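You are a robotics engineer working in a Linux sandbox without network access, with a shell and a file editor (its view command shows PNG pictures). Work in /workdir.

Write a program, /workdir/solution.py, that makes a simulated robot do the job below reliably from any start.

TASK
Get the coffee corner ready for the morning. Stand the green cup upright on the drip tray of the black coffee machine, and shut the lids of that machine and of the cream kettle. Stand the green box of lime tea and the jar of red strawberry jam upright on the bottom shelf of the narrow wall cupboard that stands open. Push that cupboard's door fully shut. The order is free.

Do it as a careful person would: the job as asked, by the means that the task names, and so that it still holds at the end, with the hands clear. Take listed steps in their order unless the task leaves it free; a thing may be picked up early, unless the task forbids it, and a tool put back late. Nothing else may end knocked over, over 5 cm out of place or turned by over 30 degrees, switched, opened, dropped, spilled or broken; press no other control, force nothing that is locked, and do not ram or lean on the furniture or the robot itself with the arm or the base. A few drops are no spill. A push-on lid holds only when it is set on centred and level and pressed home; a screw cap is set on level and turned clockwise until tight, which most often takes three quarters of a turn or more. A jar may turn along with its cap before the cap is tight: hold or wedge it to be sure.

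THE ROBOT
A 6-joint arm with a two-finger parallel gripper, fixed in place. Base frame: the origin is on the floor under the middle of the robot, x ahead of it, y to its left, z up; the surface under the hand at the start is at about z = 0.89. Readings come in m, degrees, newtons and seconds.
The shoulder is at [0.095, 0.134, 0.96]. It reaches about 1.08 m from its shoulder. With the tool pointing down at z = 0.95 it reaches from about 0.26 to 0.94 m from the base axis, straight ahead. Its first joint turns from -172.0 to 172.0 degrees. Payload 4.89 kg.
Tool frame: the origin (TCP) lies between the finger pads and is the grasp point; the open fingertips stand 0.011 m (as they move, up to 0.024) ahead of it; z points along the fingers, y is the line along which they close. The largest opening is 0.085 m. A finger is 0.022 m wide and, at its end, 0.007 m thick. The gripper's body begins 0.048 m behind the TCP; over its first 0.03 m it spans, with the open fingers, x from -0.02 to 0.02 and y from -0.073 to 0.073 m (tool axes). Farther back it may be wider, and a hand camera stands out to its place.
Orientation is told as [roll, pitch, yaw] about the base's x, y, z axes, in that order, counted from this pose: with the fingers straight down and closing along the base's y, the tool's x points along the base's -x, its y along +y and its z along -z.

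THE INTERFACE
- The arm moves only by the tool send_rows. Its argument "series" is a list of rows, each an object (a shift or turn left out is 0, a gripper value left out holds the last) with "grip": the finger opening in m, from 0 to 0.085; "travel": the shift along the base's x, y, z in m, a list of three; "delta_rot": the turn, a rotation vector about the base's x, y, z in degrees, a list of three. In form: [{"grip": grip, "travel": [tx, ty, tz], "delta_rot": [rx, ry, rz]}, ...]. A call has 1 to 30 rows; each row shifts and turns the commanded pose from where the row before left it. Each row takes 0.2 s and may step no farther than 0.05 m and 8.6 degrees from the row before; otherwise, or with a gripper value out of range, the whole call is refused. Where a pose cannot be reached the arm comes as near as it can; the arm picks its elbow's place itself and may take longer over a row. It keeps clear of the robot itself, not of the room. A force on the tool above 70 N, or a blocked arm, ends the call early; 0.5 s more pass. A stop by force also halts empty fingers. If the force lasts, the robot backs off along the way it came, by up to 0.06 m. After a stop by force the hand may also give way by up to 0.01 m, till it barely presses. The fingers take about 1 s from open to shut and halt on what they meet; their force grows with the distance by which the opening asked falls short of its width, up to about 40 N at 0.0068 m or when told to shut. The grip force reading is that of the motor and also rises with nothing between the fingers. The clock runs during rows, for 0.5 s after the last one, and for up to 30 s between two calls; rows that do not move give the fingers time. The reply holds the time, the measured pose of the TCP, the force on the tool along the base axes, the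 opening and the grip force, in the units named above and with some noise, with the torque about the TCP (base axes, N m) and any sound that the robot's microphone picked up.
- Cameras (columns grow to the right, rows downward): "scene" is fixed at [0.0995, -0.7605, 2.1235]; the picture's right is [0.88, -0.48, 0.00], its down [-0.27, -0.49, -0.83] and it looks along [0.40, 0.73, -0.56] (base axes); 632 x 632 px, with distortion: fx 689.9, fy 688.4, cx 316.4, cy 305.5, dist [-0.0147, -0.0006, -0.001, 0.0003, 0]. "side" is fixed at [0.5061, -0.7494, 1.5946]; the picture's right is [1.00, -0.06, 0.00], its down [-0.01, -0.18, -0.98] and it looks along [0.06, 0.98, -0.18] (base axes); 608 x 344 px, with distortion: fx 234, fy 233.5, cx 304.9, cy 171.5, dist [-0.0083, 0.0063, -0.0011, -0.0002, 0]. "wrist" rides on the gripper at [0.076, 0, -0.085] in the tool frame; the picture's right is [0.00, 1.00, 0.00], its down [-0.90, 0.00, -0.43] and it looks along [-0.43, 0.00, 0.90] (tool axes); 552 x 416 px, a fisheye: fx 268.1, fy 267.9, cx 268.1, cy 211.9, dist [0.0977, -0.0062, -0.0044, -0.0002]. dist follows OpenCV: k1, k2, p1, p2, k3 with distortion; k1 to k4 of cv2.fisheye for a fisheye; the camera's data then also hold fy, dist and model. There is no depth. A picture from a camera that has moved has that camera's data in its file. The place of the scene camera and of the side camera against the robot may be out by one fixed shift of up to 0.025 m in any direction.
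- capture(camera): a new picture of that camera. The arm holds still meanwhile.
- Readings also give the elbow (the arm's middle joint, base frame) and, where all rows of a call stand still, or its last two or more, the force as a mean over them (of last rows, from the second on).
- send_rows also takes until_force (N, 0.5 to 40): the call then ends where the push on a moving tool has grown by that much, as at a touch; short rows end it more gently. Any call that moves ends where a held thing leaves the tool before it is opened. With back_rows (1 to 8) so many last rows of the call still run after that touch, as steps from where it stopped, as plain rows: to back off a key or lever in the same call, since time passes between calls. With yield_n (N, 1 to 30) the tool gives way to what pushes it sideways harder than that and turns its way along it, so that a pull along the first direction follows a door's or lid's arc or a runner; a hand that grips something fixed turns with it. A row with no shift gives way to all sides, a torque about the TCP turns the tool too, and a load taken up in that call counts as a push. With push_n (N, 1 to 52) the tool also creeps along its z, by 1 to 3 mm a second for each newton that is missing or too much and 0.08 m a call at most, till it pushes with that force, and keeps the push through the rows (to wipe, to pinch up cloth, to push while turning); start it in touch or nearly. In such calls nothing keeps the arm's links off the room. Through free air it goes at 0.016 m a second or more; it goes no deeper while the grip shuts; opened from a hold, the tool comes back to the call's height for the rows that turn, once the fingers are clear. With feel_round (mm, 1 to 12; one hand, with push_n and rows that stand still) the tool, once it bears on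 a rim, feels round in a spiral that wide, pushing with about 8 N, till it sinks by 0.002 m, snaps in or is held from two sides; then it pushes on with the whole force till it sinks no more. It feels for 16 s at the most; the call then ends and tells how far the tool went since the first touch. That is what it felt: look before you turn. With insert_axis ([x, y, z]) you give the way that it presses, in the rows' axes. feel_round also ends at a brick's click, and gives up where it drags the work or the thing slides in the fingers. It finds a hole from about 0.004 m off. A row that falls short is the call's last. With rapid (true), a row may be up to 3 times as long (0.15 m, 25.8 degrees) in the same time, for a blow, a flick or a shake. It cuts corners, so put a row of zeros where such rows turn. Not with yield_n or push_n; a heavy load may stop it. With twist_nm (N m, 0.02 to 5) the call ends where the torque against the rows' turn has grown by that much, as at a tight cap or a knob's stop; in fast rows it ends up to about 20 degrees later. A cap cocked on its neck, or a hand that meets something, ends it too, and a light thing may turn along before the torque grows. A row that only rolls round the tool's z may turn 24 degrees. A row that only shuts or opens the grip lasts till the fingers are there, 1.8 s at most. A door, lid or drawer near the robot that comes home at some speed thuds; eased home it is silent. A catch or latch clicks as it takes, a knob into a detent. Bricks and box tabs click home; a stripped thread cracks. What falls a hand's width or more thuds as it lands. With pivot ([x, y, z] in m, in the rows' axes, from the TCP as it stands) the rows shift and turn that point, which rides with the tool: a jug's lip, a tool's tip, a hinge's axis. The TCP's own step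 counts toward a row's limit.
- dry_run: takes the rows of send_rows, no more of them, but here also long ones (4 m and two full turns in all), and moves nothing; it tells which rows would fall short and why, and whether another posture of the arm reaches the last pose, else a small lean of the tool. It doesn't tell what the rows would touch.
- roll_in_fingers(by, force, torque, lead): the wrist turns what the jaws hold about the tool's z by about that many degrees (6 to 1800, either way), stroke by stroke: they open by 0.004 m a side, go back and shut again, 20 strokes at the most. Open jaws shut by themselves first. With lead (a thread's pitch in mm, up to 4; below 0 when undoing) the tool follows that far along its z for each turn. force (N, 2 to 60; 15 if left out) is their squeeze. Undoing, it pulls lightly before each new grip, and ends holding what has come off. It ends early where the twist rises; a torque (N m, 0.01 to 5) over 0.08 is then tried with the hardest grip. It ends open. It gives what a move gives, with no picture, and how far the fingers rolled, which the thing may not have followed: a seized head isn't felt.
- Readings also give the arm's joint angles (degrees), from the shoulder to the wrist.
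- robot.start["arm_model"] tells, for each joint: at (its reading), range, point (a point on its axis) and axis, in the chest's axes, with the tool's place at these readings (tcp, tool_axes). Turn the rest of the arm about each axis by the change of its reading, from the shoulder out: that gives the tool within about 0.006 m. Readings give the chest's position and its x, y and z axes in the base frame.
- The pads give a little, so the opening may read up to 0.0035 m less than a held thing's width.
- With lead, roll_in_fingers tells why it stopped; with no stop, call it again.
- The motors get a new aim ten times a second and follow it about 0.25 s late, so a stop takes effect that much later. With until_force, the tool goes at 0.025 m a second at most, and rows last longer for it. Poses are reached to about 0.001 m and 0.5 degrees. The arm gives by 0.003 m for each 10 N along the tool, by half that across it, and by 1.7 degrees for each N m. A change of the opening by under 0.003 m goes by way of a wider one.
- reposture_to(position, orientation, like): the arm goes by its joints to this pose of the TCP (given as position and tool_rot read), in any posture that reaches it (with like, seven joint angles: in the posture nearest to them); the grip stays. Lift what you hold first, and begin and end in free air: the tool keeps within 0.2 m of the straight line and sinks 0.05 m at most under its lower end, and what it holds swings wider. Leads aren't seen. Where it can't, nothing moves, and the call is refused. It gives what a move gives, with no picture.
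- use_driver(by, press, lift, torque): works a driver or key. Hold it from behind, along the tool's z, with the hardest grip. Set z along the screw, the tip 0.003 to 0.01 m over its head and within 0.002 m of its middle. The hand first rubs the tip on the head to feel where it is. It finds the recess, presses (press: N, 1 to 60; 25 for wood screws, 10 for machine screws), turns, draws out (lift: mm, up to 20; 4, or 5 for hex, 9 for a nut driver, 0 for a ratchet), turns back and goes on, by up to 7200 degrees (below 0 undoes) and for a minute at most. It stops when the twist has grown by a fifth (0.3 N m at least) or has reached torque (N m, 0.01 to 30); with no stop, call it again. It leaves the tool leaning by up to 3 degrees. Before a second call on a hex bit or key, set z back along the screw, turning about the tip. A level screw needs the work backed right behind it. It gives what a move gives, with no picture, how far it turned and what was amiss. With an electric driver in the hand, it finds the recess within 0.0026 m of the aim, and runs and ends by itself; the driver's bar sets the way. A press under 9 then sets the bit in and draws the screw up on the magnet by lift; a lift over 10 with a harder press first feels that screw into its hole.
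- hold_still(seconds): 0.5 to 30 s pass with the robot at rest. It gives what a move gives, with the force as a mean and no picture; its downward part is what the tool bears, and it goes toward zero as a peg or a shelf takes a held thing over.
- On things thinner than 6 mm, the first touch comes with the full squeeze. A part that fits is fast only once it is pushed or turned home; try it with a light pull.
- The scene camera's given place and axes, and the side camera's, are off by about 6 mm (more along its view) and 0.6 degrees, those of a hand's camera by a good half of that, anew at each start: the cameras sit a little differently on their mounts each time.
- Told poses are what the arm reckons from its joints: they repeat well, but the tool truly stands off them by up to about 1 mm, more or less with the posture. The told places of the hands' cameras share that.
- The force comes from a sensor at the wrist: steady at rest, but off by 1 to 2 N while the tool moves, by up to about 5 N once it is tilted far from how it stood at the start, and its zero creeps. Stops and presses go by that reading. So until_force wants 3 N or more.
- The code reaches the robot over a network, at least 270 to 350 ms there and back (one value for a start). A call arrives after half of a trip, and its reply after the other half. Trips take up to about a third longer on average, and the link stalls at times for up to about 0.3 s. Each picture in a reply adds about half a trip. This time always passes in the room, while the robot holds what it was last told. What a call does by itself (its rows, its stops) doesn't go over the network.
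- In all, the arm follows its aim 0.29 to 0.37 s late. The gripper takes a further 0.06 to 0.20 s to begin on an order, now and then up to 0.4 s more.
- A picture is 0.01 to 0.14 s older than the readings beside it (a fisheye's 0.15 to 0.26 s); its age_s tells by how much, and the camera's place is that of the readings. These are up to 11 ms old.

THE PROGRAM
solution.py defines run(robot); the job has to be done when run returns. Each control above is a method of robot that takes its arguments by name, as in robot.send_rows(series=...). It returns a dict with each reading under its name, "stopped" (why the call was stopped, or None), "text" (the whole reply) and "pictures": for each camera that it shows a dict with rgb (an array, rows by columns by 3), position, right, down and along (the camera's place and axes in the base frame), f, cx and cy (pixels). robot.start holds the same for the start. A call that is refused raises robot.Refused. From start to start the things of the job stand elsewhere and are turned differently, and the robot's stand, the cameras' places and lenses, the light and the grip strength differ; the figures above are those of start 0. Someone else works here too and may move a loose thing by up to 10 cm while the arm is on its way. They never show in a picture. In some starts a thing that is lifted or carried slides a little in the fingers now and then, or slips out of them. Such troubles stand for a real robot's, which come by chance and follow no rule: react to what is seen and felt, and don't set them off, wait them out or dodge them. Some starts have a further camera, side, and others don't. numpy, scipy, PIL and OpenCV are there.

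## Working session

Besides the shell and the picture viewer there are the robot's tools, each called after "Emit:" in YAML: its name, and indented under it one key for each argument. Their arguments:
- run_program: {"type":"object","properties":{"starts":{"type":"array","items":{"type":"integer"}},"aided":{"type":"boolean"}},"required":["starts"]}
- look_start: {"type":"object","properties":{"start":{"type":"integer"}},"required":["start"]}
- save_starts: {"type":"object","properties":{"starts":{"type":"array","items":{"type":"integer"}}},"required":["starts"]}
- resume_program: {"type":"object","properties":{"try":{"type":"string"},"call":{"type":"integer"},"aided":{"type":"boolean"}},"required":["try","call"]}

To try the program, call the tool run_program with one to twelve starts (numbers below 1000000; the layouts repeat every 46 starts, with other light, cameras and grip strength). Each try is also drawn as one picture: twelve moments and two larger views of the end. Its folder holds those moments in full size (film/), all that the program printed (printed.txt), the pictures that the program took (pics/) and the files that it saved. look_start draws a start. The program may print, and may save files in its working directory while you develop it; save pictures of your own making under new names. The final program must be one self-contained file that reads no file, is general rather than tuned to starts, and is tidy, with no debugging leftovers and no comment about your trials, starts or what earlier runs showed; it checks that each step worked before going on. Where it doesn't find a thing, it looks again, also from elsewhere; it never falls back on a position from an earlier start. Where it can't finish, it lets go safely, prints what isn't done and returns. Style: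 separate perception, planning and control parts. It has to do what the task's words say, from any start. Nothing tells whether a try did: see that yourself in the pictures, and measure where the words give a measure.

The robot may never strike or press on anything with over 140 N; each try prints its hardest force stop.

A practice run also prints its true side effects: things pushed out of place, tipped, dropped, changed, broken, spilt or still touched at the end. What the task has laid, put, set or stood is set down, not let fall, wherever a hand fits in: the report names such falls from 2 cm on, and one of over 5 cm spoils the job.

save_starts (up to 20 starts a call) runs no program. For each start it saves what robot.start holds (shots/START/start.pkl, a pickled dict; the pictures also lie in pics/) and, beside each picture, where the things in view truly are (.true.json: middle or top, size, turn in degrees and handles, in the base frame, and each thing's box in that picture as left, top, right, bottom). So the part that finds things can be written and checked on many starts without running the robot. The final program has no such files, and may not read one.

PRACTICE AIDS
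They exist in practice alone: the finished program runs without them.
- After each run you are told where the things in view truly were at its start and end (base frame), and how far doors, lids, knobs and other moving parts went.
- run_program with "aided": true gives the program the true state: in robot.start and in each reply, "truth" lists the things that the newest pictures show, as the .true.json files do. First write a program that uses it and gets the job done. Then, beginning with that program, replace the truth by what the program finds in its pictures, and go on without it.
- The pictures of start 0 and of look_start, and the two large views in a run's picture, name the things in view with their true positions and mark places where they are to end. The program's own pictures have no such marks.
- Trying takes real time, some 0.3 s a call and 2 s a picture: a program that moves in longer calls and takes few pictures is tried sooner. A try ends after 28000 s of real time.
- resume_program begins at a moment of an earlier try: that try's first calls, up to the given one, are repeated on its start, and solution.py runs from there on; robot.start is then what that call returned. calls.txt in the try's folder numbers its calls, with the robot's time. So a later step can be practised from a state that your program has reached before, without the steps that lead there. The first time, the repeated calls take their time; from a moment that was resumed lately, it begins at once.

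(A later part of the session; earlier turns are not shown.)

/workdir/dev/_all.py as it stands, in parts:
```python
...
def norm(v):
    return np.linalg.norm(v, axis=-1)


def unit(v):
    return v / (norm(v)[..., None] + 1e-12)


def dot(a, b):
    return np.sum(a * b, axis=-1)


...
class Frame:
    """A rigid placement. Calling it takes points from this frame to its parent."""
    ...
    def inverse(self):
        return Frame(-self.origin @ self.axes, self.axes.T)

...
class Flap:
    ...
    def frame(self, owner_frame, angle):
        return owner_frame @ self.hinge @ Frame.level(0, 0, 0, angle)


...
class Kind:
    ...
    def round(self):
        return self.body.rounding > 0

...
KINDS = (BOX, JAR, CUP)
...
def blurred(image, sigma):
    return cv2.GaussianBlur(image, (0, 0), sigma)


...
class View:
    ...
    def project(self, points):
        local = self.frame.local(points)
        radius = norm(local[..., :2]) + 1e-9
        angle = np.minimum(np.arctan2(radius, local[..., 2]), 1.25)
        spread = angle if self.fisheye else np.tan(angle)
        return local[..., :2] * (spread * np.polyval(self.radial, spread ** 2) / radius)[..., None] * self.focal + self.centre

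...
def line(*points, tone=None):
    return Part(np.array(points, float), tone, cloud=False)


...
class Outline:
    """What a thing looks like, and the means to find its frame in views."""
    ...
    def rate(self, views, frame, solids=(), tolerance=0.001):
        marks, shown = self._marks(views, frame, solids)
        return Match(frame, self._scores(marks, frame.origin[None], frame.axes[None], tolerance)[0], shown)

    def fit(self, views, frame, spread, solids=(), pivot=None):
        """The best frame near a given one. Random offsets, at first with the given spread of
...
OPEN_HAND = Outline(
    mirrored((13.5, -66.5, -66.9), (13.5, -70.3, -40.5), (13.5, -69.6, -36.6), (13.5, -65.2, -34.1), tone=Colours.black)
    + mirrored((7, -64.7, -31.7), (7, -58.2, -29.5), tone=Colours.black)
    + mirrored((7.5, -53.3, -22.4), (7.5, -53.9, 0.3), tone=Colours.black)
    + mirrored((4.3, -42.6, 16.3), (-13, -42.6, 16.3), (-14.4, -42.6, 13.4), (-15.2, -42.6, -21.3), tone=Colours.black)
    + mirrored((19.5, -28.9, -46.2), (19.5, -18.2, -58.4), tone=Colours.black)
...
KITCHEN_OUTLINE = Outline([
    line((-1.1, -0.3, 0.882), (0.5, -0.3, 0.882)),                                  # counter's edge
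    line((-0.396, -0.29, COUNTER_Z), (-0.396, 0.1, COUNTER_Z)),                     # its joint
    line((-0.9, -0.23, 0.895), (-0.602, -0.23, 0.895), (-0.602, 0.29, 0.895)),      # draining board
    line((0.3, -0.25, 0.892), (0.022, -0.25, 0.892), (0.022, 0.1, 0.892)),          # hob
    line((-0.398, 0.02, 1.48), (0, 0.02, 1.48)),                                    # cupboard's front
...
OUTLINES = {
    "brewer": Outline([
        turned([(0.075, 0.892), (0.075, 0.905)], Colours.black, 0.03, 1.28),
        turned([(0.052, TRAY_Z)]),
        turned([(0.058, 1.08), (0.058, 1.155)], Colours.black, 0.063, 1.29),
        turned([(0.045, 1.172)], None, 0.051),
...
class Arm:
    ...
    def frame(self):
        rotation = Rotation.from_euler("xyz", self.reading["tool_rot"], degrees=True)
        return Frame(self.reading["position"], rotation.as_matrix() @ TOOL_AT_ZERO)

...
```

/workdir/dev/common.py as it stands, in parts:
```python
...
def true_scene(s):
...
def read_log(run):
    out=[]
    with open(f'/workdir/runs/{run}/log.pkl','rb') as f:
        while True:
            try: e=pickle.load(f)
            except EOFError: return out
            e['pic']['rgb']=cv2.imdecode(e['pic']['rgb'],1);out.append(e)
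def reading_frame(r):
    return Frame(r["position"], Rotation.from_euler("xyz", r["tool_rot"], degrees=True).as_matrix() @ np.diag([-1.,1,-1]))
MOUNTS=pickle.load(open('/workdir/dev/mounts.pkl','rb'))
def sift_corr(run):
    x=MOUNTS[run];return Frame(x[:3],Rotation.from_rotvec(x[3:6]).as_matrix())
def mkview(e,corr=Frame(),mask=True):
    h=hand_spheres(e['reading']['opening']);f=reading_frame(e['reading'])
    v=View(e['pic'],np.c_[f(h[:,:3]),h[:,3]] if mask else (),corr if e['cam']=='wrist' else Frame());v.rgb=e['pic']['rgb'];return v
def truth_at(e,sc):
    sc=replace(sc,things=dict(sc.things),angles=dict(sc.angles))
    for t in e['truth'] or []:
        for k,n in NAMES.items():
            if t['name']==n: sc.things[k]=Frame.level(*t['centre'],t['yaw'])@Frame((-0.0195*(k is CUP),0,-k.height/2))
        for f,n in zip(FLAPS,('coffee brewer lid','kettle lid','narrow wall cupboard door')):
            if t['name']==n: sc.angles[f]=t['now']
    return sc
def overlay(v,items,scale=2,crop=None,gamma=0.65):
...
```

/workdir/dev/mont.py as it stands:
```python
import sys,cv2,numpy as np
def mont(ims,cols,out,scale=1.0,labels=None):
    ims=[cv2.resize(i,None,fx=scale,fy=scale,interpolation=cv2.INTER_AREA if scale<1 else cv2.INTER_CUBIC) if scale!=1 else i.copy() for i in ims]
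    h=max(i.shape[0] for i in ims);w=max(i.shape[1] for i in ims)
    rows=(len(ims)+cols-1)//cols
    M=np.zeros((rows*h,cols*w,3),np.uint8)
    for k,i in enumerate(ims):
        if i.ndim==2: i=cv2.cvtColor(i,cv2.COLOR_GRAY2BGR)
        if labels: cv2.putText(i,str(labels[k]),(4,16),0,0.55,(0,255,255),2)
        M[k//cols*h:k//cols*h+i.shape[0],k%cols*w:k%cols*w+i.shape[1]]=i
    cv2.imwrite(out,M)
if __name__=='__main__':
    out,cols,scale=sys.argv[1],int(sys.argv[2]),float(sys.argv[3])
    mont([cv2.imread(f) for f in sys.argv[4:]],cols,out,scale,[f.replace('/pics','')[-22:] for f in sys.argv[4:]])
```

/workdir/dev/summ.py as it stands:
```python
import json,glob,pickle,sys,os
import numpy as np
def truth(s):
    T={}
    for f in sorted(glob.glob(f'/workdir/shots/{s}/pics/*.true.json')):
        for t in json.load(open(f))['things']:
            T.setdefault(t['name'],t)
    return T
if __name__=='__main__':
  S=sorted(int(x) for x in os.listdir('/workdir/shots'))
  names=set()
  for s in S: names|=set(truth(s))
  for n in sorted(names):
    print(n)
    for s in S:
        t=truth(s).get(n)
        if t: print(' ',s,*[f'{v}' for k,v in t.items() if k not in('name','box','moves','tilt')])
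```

View /workdir/view/m.png

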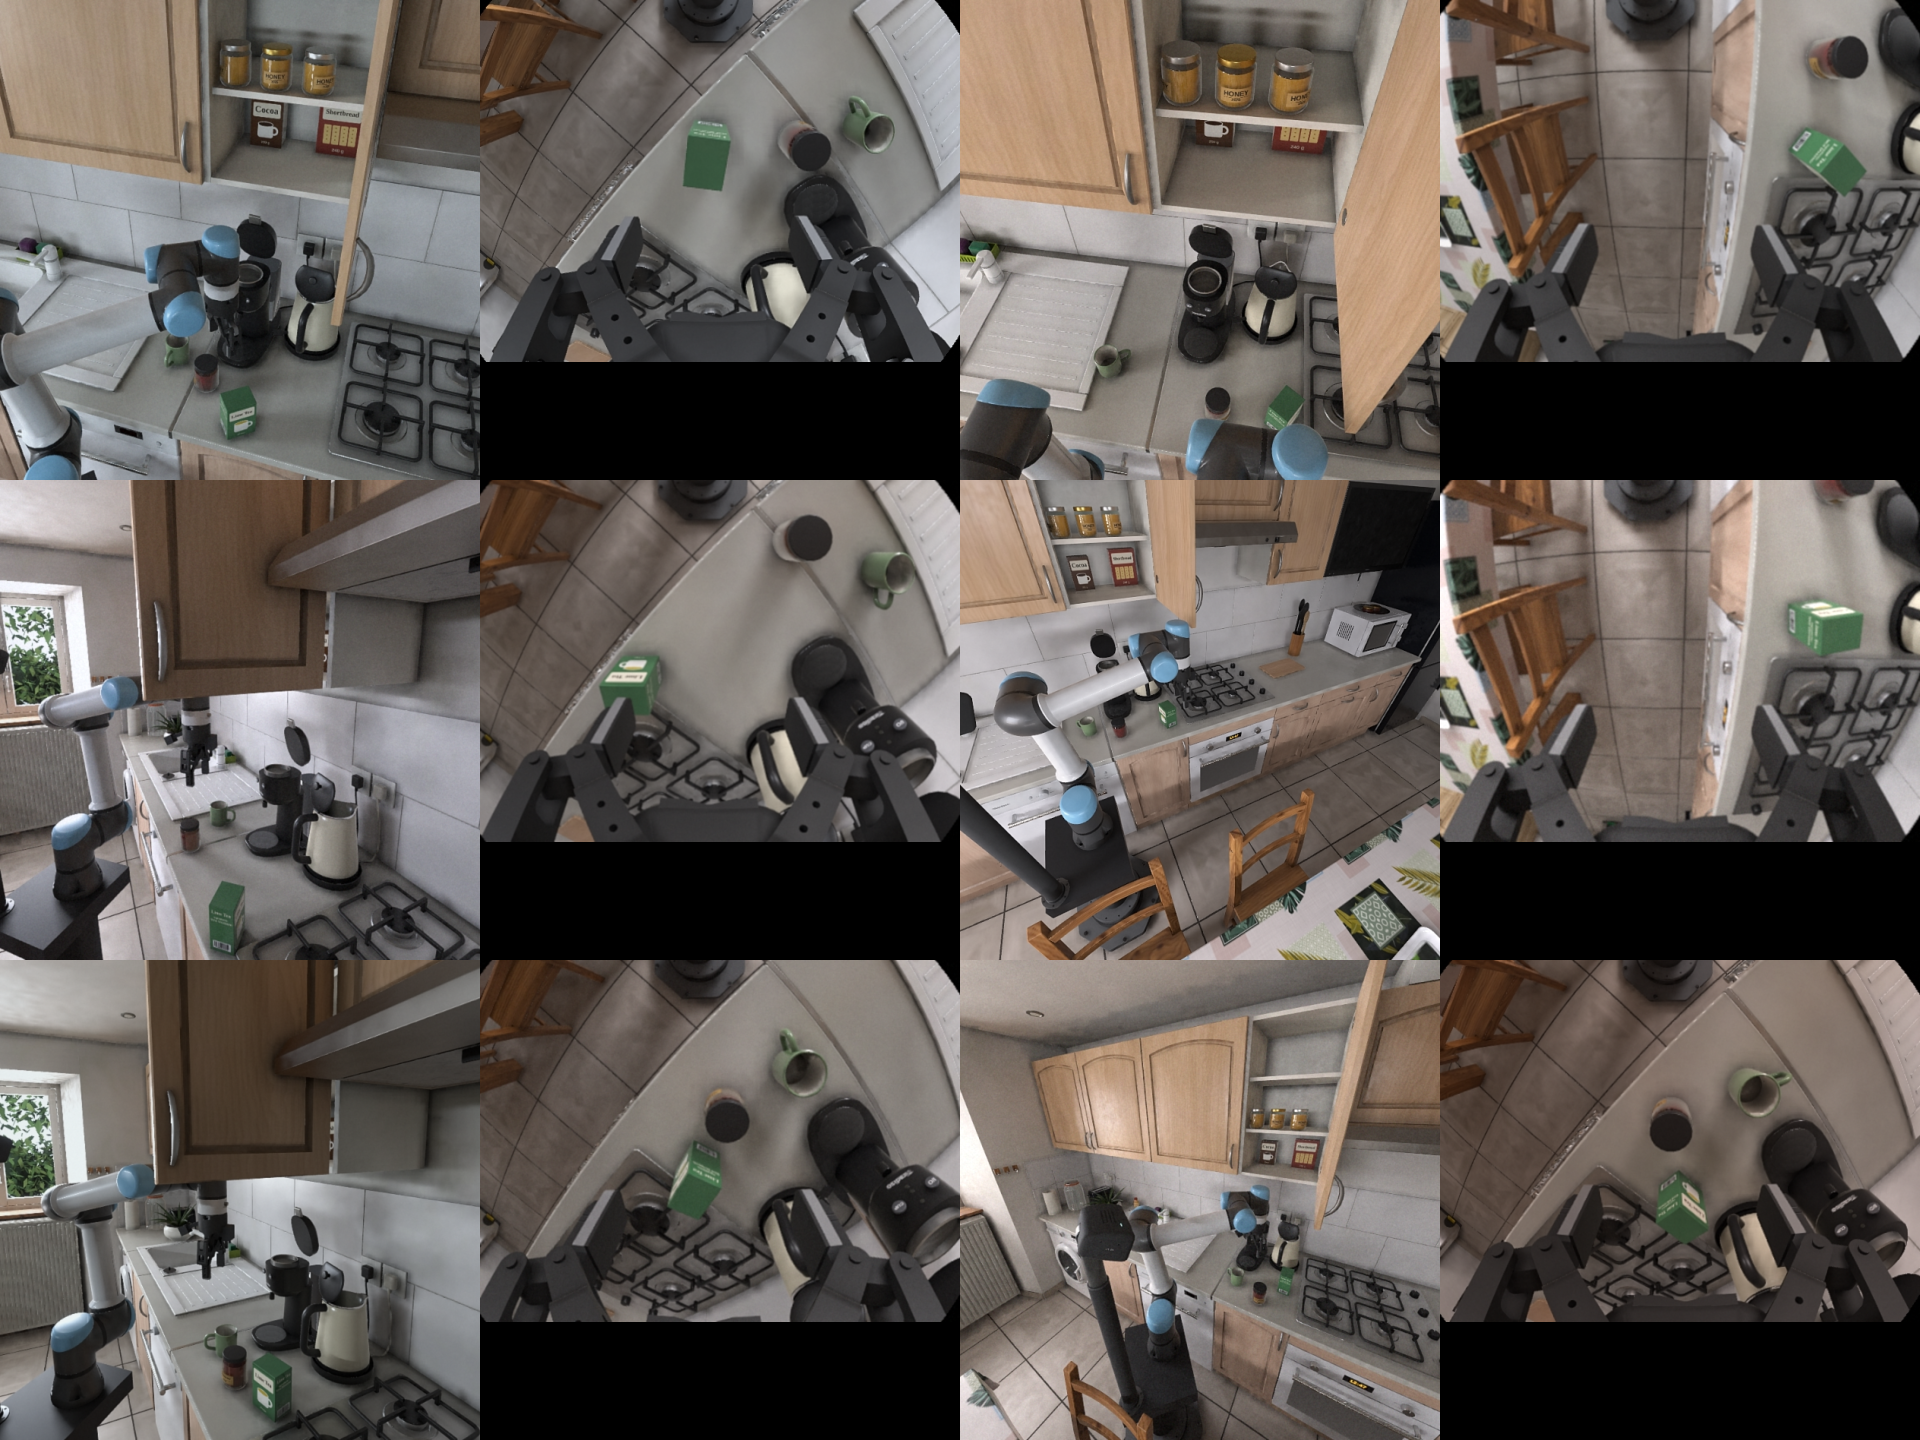

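```bash
cd /workdir; cat > dev/t_mount.py <<'E'
from common import *
def tv(e):
    v=mkview(e,mask=False);v.frame=reading_frame(e['reading']).inverse()@v.frame;return v
def six(f): return np.r_[f.origin*1000,Rotation.from_matrix(f.axes).as_rotvec(degrees=True)]
E=[];ims=[]
for run in MOUNTS:
    if not os.path.exists(f'runs/{run}/log.pkl'): continue
    L=[e for e in read_log(run) if e['cam']=='wrist' and e['tag'][:5] in('start','surve')]
    V=[tv(e) for e in L];C=V[0].frame
    for sub in (V[:1],V):
        t=time.time()
        m=OPEN_HAND.fit(sub,Frame(),(0.002,0.002,0.004,0.3,0.3,0.3),pivot=C)
        m2=OPEN_HAND.fit(sub,m.frame,(0.0004,0.0004,0.0004,0.3,0.3,0.3),pivot=Frame((0.01,0,-0.025),C.axes))
        corr=C.inverse()@m2.frame.inverse()@C
        d=six(corr)-six(sift_corr(run))
        print(run,len(sub),six(sift_corr(run)).round(2),'err',d.round(2),round(m.score,3),round(m2.score,3),round(time.time()-t,2))
    E.append(d)
    if len(ims)<2: ims.append(overlay(V[1],[(OPEN_HAND,m2.frame)],3)[:600])
print(np.mean(E,0),np.std(E,0));mont(ims,1,'view/m.png')
E
python3 dev/t_mount.py
```

```text
006_start10 1 [ 1.1  -0.42  5.02  0.15  0.03  0.24] err [-0.33  0.29  2.81 -1.19 -0.67 -0.62] 0.406 0.407 0.43
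006_start10 5 [ 1.1  -0.42  5.02  0.15  0.03  0.24] err [-0.66 -0.47  5.63 -1.69 -0.2  -0.4 ] 0.501 0.502 1.46
006_start13 1 [ 1.52  2.32  5.14  0.37 -0.04  0.21] err [  0.88  -4.81 -11.36   0.7   -0.85   0.52] 0.281 0.279 0.32
006_start13 5 [ 1.52  2.32  5.14  0.37 -0.04  0.21] err [-1.   -0.32  4.86 -1.71 -0.6  -0.07] 0.465 0.465 1.42
006_start15 1 [-0.13 -1.44 -1.52  0.47  0.14 -0.25] err [ 0.41 -5.08 -7.8  -2.25  0.96 -0.47] 0.321 0.318 0.33
006_start15 5 [-0.13 -1.44 -1.52  0.47  0.14 -0.25] err [-1.41 -0.1   3.59 -1.51  0.05 -0.16] 0.524 0.524 1.33
006_start18 1 [ 0.27  0.96  2.14 -0.5   0.04 -0.02] err [-3.33 -1.34  7.45 -1.69  1.71  0.11] 0.439 0.444 0.31
006_start18 5 [ 0.27  0.96  2.14 -0.5   0.04 -0.02] err [ 0.3  -0.46  5.16 -1.46 -0.44 -0.14] 0.542 0.542 1.44
006_start19 1 [ 2.34  1.14 -4.57 -0.11  0.35 -0.21] err [-3.91 -1.55 -7.4   0.07 -0.15  0.06] 0.271 0.271 0.32
006_start19 5 [ 2.34  1.14 -4.57 -0.11  0.35 -0.21] err [-0.55 -0.13  5.65 -1.51  0.21 -0.08] 0.526 0.525 1.44
006_start22 1 [ 0.54  0.29 -6.33  0.01 -0.09 -0.1 ] err [-0.69 -0.58  5.34 -0.53  0.92  0.48] 0.247 0.246 0.32
006_start22 5 [ 0.54  0.29 -6.33  0.01 -0.09 -0.1 ] err [ 1.55  0.58  4.95 -0.62  0.01  0.08] 0.483 0.483 1.44
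006_start23 1 [-0.71  3.37 -6.05 -0.05 -0.13  0.15] err [-1.18 -1.84  4.22 -1.51  0.74 -0.22] 0.414 0.414 0.3
006_start23 5 [-0.71  3.37 -6.05 -0.05 -0.13  0.15] err [-2.16 -0.75  5.14 -0.96  0.97 -0.33] 0.546 0.545 1.4
006_start30 1 [ 1.06 -1.77  1.08 -0.13  0.11  0.03] err [-4.83  2.48  5.82  0.23  0.91 -0.35] 0.376 0.376 0.3
006_start30 5 [ 1.06 -1.77  1.08 -0.13  0.11  0.03] err [-1.56 -1.38  5.89 -2.22 -0.46  0.19] 0.543 0.543 1.35
006_start4 1 [ 0.52 -0.79  1.15  0.33  0.26 -0.01] err [ 0.93 -1.82 -4.68  1.34  0.64 -1.45] 0.282 0.289 0.31
006_start4 5 [ 0.52 -0.79  1.15  0.33  0.26 -0.01] err [-0.94 -1.    4.79 -1.77 -0.59 -0.11] 0.495 0.496 1.4
006_start5 1 [ 0.07 -2.9  -1.26  0.26 -0.31 -0.29] err [ 3.81  0.78  6.51 -1.47 -1.43  0.02] 0.391 0.392 0.38
006_start5 5 [ 0.07 -2.9  -1.26  0.26 -0.31 -0.29] err [-1.23  1.87  5.64 -1.23  0.89 -0.09] 0.508 0.512 1.37
006_start7 1 [-2.14  1.17  3.2   0.    0.23  0.2 ] err [ 5.54 -0.04 -5.12  2.54 -1.55 -1.3 ] 0.292 0.293 0.32
006_start7 5 [-2.14  1.17  3.2   0.    0.23  0.2 ] err [-0.15 -0.7   4.44 -1.1   0.31  0.22] 0.478 0.478 1.4
006_start8 1 [ 0.61  0.1   7.84 -0.42  0.16 -0.1 ] err [-3.08 -1.72 -4.32 -0.72  1.08  0.14] 0.381 0.381 0.31
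006_start8 5 [ 0.61  0.1   7.84 -0.42  0.16 -0.1 ] err [ 1.67  2.85  3.05 -0.17 -0.07 -0.3 ] 0.472 0.472 1.34
[-0.511  0.001  4.9   -1.329  0.007 -0.101] [1.132 1.171 0.822 0.531 0.505 0.184]
```

View /workdir/view/m.png

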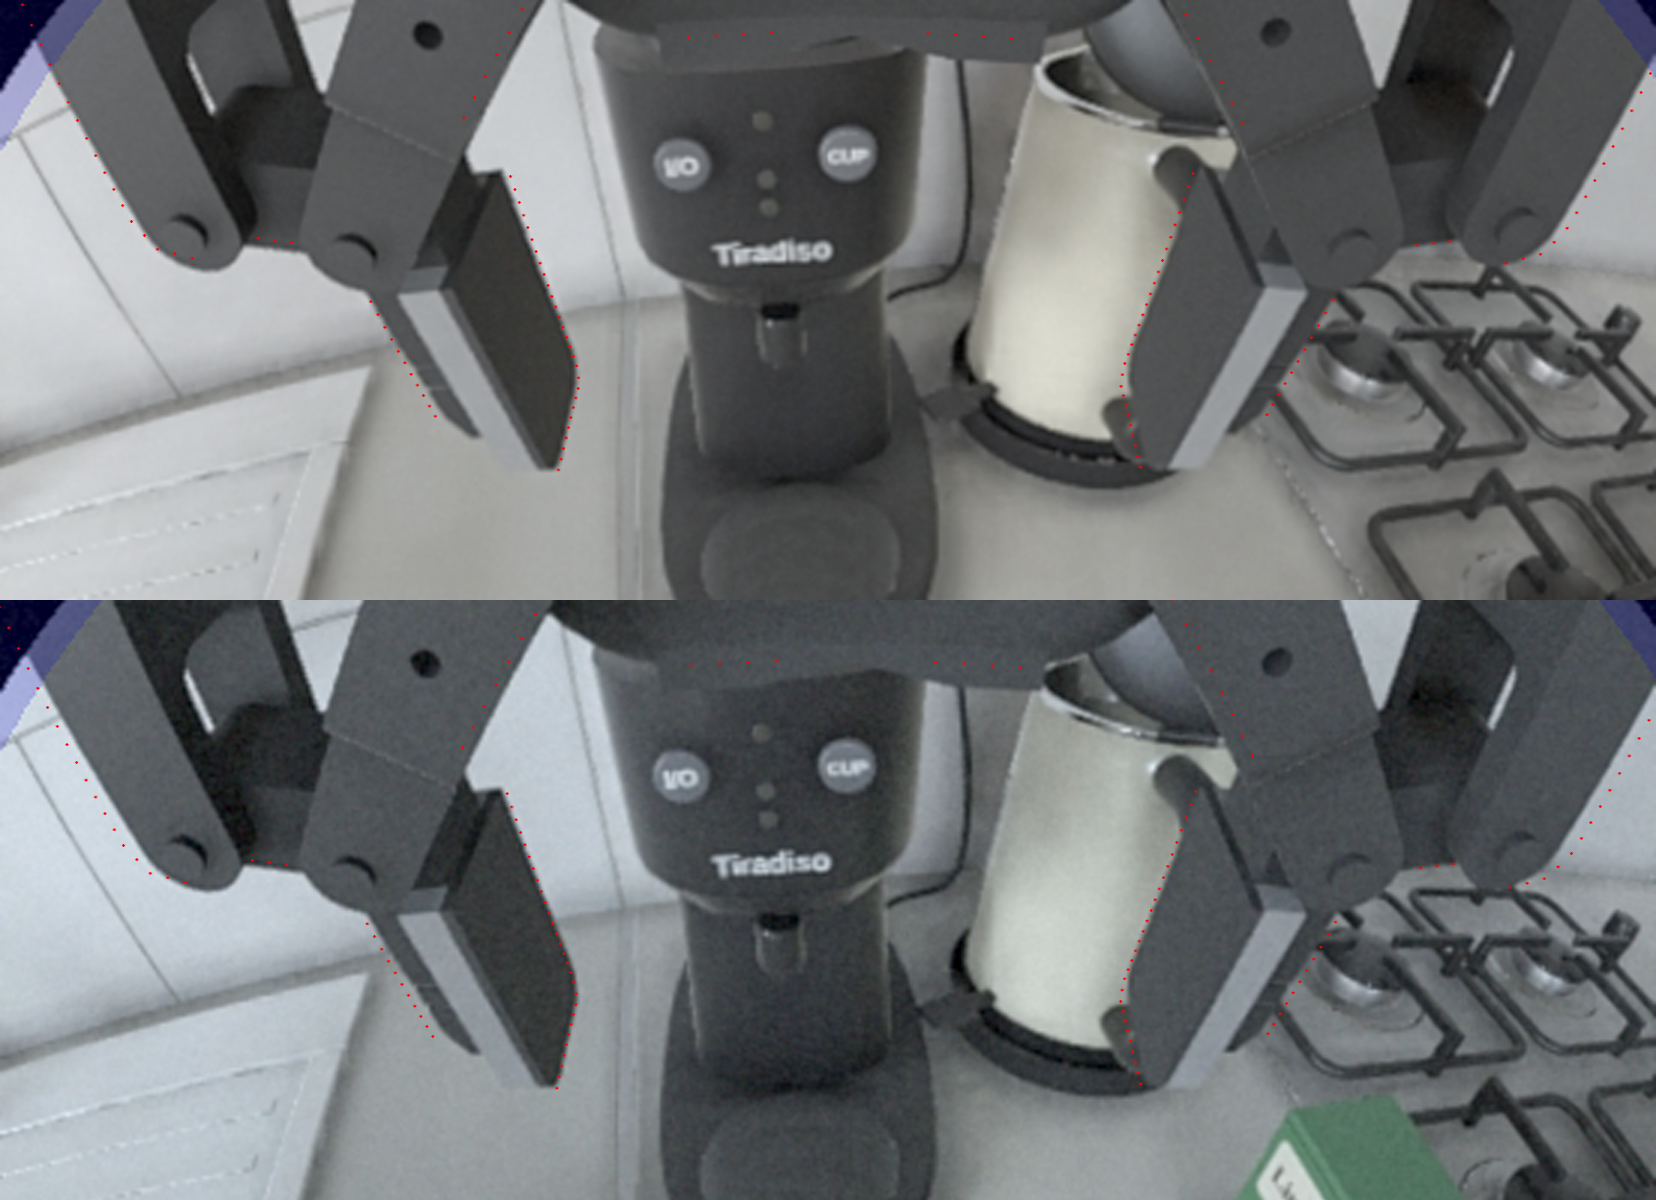

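```bash
cd /workdir; cat > dev/t_a.py <<'E'
from common import *
run='006_start10';L=read_log(run)
e=[e for e in L if e['tag']=='survey3'][0]
v=mkview(e,sift_corr(run),mask=False);T=reading_frame(e['reading'])
for p in OPEN_HAND.parts: print(round(Outline([p],0.002).rate([v],T).score,2),round(Outline([replace(p,points=p.points[::-1])],0.002).rate([v],T).score,2))
e=[e for e in L if e['tag']=='survey0'][0];v=mkview(e,sift_corr(run));sc=truth_at(e,true_scene(10))
for k in KINDS:
    for p in OUTLINES[k].parts: print(k.name,Outline([p],0.003).rate([v],sc.things[k]).score,Outline([replace(p,tone=None)],0.003).rate([v],sc.things[k]).score)
e=[e for e in L if e['tag']=='survey3'][0];v=mkview(e,sift_corr(run))
for p in KITCHEN_OUTLINE.parts: print(Outline([p],0.01).rate([v],sc.kitchen))
E
python3 dev/t_a.py
```

```text
0.13 -0.05
0.1 -0.05
0.48 -0.24
0.42 -0.24
0.18 0.25
0.15 0.31
0.02 0.02
0.04 0.01
-0.01 -0.01
-0.03 -0.03
0.1 -0.03
-0.06 -0.2
tea box 0.6016295796047676 0.36039444247771313
jam jar 0.153150417594801 0.38287604398700253
jam jar 0.6993683718699604 0.50105950301144
cup 0.24855743735811983 0.3592276640114974
Match(frame=<_all.Frame object at 0x7fa98b303f50>, score=np.float64(0.0), shown=0.0)
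Match(frame=<_all.Frame object at 0x7fa98b303f50>, score=np.float64(0.0), shown=0.0)
Match(frame=<_all.Frame object at 0x7fa98b303f50>, score=np.float64(0.0), shown=0.0)
Match(frame=<_all.Frame object at 0x7fa98b303f50>, score=np.float64(0.0), shown=0.0)
Match(frame=<_all.Frame object at 0x7fa98b303f50>, score=np.float64(0.730674620105959), shown=np.float64(1.0))
Match(frame=<_all.Frame object at 0x7fa98b303f50>, score=np.float64(0.6086991964650117), shown=np.float64(0.7126436781609196))
Match(frame=<_all.Frame object at 0x7fa98b303f50>, score=np.float64(0.7926843891492119), shown=np.float64(1.0))
Match(frame=<_all.Frame object at 0x7fa98b303f50>, score=np.float64(0.5800484296009636), shown=np.float64(0.43478260869565216))
```

```bash
cd /workdir; cat > dev/t_a.py <<'E'
from common import *
S=9000
def rect(v,img,x):
    yy,zz=np.meshgrid(np.arange(-0.08,0.08,1/S),np.arange(0.025,-0.08,-1/S))
    P=np.stack([0*yy+x,yy,zz],-1)
    return cv2.remap(img,v.project(P).astype(np.float32),None,cv2.INTER_CUBIC)
acc=[];H={}
for run in MOUNTS:
    if not os.path.exists(f'runs/{run}/log.pkl'): continue
    L=[e for e in read_log(run) if e['cam']=='wrist' and e['reading']['opening']>0.084]
    img=np.mean([e['pic']['rgb'] for e in L],0).astype(np.float32)
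    e=L[1];v=mkview(e,sift_corr(run),mask=False);v.frame=reading_frame(e['reading']).inverse()@v.frame
    print(run,len(L),sorted({e['reading']['opening'] for e in L}),v.frame.origin*1000)
    acc.append(rect(v,img,0.0135))
im=(255*(np.clip(np.mean(acc,0),0,255)/200)**0.6).clip(0,255).astype(np.uint8)[...,::-1].copy()
for y in range(-80,81,10): cv2.line(im,(int((y+80)*S/1000),0),(int((y+80)*S/1000),12),(0,0,255));cv2.putText(im,str(y),(int((y+80)*S/1000),25),0,0.4,(0,0,255))
for z in range(-80,26,10): cv2.putText(im,'-'+str(z),(0,int((25-z)*S/1000)+4),0,0.4,(0,0,255))
eye=np.array([0.077,0,-0.0848])
for p in OPEN_HAND.parts:
    q=p.points;q=eye+(q-eye)*((0.0135-eye[0])/(q[:,0]-eye[0]))[:,None]
    cv2.polylines(im,[np.c_[(q[:,1]+0.08)*S,(0.025-q[:,2])*S].astype(np.int32)],False,(0,0,255))
cv2.imwrite('view/m.png',im)
E
python3 dev/t_a.py
```

```text
006_start10 13 [0.0852] [ 75.656   0.933 -80.369]
006_start13 15 [0.0847, 0.0851] [ 72.891   2.259 -80.793]
006_start15 12 [0.0847, 0.0853] [ 78.956   0.328 -85.306]
006_start18 12 [0.0852] [ 75.8     0.225 -83.765]
006_start19 14 [0.0853] [ 78.063   1.689 -89.385]
006_start22 12 [0.085, 0.0853] [ 78.821  -0.123 -90.167]
006_start23 26 [0.0851] [ 77.189  -0.388 -91.874]
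006_start30 27 [0.0849, 0.0851] [ 78.401   1.764 -83.185]
006_start4 24 [0.0853] [ 76.999   0.118 -83.607]
006_start5 12 [0.0853] [ 80.818  -0.538 -84.968]
006_start7 6 [0.0852] [ 74.117  -1.922 -82.799]
006_start8 12 [0.0852] [ 73.897   0.298 -78.045]
```

View /workdir/view/m.png

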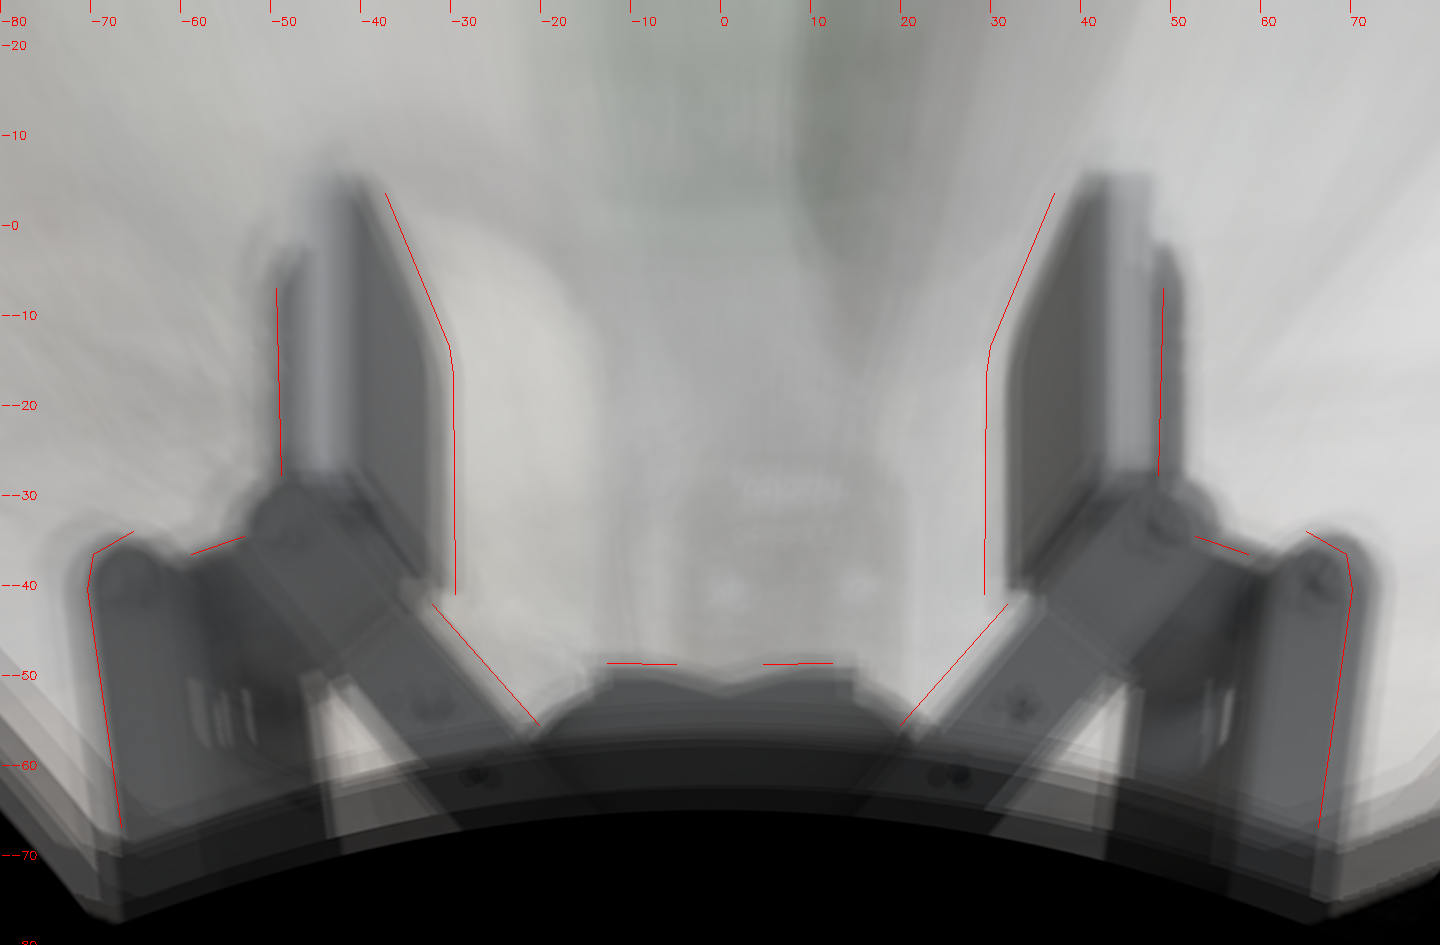

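```bash
cd /workdir; cat > dev/t_a.py <<'E'
from common import *
# bundle adjustment of the hand outline on mean pictures
LINES=[[(13.5,-69.5,-62),(13.5,-72,-41)],
       [(13.5,-71,-37.6),(13.5,-68.8,-35.3),(13.5,-65.5,-34.4),(13.5,-62,-35.6)],
       [(7,-65,-32.2),(7,-60.5,-29.5)],
       [(7.5,-55.6,-21),(7.5,-55.6,1)],
       [(8,-43.2,9.5),(-8,-44.3,10.3)],[(-11,-44.4,7),(-11,-44.3,-23)],
       [(19.5,-30,-47.5),(19.5,-21,-58)],
       [(14.5,-13,-49.6),(14.5,-7,-49.6)]]
P0=np.vstack(LINES).astype(float);idx=np.cumsum([0]+[len(l) for l in LINES])
W=[]
for a,b in zip(idx,idx[1:]):
    for i in range(a,b-1):
        n=max(2,int(norm(P0[i+1]-P0[i])/1.5))
        for t in (np.arange(n)+.5)/n: W.append((i,t))
W=np.array(W);I=W[:,0].astype(int);Tt=W[:,1:]
def marks(P):
    p=P[I]*(1-Tt)+P[I+1]*Tt;d=unit(P[I+1]-P[I]);m=np.array([1,-1,1])
    return np.vstack([p,p*m])/1000,np.vstack([d,-d*m])
R=[]
for run in MOUNTS:
    if not os.path.exists(f'runs/{run}/log.pkl'): continue
    L=[e for e in read_log(run) if e['cam']=='wrist' and e['reading']['opening']>0.084]
    img=np.mean([e['pic']['rgb'] for e in L],0).astype(np.float32)
    e=L[1];v=mkview(e,mask=False);v.base=reading_frame(e['reading']).inverse()@v.frame;v.img=img;v.g=blurred(np.sqrt(img.mean(2)),0.7)
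    v.s=np.r_[MOUNTS[run][:3]*1000,np.degrees(MOUNTS[run][3:6])];v.run=run;R.append(v)
def setf(v,x): v.frame=v.base@Frame(x[:3]/1000,Rotation.from_rotvec(x[3:],degrees=True).as_matrix())
x=np.r_[np.zeros(2*len(P0)),np.concatenate([v.s for v in R])];n0=2*len(P0)
def unpack(x): P=P0.copy();P[:,1:]+=x[:n0].reshape(-1,2);return P,x[n0:].reshape(-1,6)
for rng in (9,5,3,2,2):
    P,M=unpack(x);p,d=marks(P);obs=[]
    for v,m in zip(R,M):
        setf(v,m);uv=v.project(p);t=unit(v.project(p+1e-4*d)-uv);n=np.c_[-t[:,1],t[:,0]]
        s=np.arange(-rng,rng+.01,.1);q=uv[:,None]+s[:,None]*n[:,None]
        g=cv2.remap(v.g,(q-.7*n[:,None]).astype(np.float32),None,cv2.INTER_CUBIC)-cv2.remap(v.g,(q+.7*n[:,None]).astype(np.float32),None,cv2.INTER_CUBIC)
        ok=(g.max(1)>0.3)&(uv[:,1]<412-rng)&(norm(uv-v.centre)<320-rng)
        obs.append((uv+s[g.argmax(1)][:,None]*n,n*ok[:,None]))
    def res(x):
        P,M=unpack(x);p,d=marks(P);r=[]
        for v,m,(o,n) in zip(R,M,obs):
            setf(v,m);r.append(dot(v.project(p)-o,n)/0.5)
        return np.concatenate(r+[(m-v.s)/(1,1,1,.1,.1,.1) for v,m in zip(R,M)]+[x[:n0]/3])
    o=least_squares(res,x,loss='soft_l1');x=o.x;print(rng,np.median(np.abs(o.fun))*.5)
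P,M=unpack(x)
for a,b in zip(idx,idx[1:]): print([tuple(q) for q in P[a:b].round(1).tolist()])
for v,m in zip(R,M): print(v.run,m.round(2),(m-v.s).round(2))
print(M.mean(0),M.std(0))
pickle.dump({v.run:np.r_[m[:3]/1000,np.radians(m[3:])] for v,m in zip(R,M)},open('dev/mounts2.pkl','wb'))
S=9000
yy,zz=np.meshgrid(np.arange(-0.08,0.08,1/S),np.arange(0.015,-0.07,-1/S));acc=[]
for v,m in zip(R,M):
    setf(v,m);acc.append(cv2.remap(v.img,v.project(np.stack([0*yy+.0135,yy,zz],-1)).astype(np.float32),None,cv2.INTER_CUBIC))
im=(255*(np.clip(np.mean(acc,0),0,255)/200)**0.6).clip(0,255).astype(np.uint8)[...,::-1].copy()
eye=np.mean([v.frame.origin for v in R],0);q=marks(P)[0];q=eye+(q-eye)*((0.0135-eye[0])/(q[:,0]-eye[0]))[:,None]
for u in np.c_[(q[:,1]+0.08)*S,(0.015-q[:,2])*S]: cv2.circle(im,u.astype(int).tolist(),1,(0,0,255),-1)
cv2.imwrite('view/m.png',im)
E
python3 dev/t_a.py
```

```text
9 0.19340667547581392
5 0.20140572889284222
3 0.15091003239240006
2 0.18121927679181052
2 0.13258868413735808
[(13.5, -70.0, -62.3), (13.5, -72.7, -39.6)]
[(13.5, -71.8, -36.7), (13.5, -69.3, -34.6), (13.5, -65.7, -34.2), (13.5, -62.4, -36.1)]
[(7.0, -65.4, -31.2), (7.0, -60.6, -29.3)]
[(7.5, -55.9, -20.7), (7.5, -55.9, 1.2)]
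[(8.0, -41.7, 10.1), (-8.0, -41.8, 9.4)]
[(-11.0, -43.0, 6.4), (-11.0, -43.0, -23.5)]
[(19.5, -30.0, -47.5), (19.5, -21.0, -58.0)]
[(14.5, -13.9, -49.5), (14.5, -7.8, -49.7)]
006_start10 [ 0.65 -0.2   5.17  0.2   0.01  0.27] [-0.45  0.22  0.14  0.05 -0.02  0.03]
006_start13 [-0.28  2.11  4.07  0.22 -0.04  0.26] [-1.8  -0.2  -1.07 -0.15  0.01  0.05]
006_start15 [-1.01 -1.72 -3.93  0.36  0.1  -0.28] [-0.88 -0.28 -2.41 -0.11 -0.04 -0.03]
006_start18 [ 0.38  1.02  2.79 -0.61  0.08  0.08] [ 0.11  0.06  0.65 -0.11  0.03  0.1 ]
006_start19 [ 2.43  1.34 -4.16 -0.08  0.39 -0.19] [0.09 0.2  0.42 0.04 0.04 0.02]
006_start22 [ 2.31 -0.74 -6.91  0.13 -0.03 -0.07] [ 1.76 -1.03 -0.58  0.11  0.06  0.02]
006_start23 [-1.42  1.9  -5.64 -0.15 -0.14  0.07] [-0.7  -1.47  0.4  -0.1  -0.02 -0.08]
006_start30 [-1.54 -2.01  0.77 -0.06  0.1   0.15] [-2.61 -0.24 -0.31  0.07 -0.01  0.12]
006_start4 [-1.1  -1.44  0.47  0.36  0.25  0.02] [-1.61 -0.65 -0.69  0.03 -0.01  0.04]
006_start5 [ 0.15 -0.66 -0.91  0.21 -0.28 -0.29] [ 0.08  2.23  0.35 -0.04  0.03  0.  ]
006_start7 [-2.42 -0.18  3.66  0.01  0.21  0.18] [-0.27 -1.35  0.45  0.01 -0.02 -0.02]
006_start8 [ 3.2   1.65  7.7  -0.37  0.18 -0.04] [ 2.59  1.55 -0.14  0.05  0.03  0.07]
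[0.112 0.089 0.256 0.02  0.07  0.014] [1.693 1.404 4.444 0.28  0.172 0.186]
```

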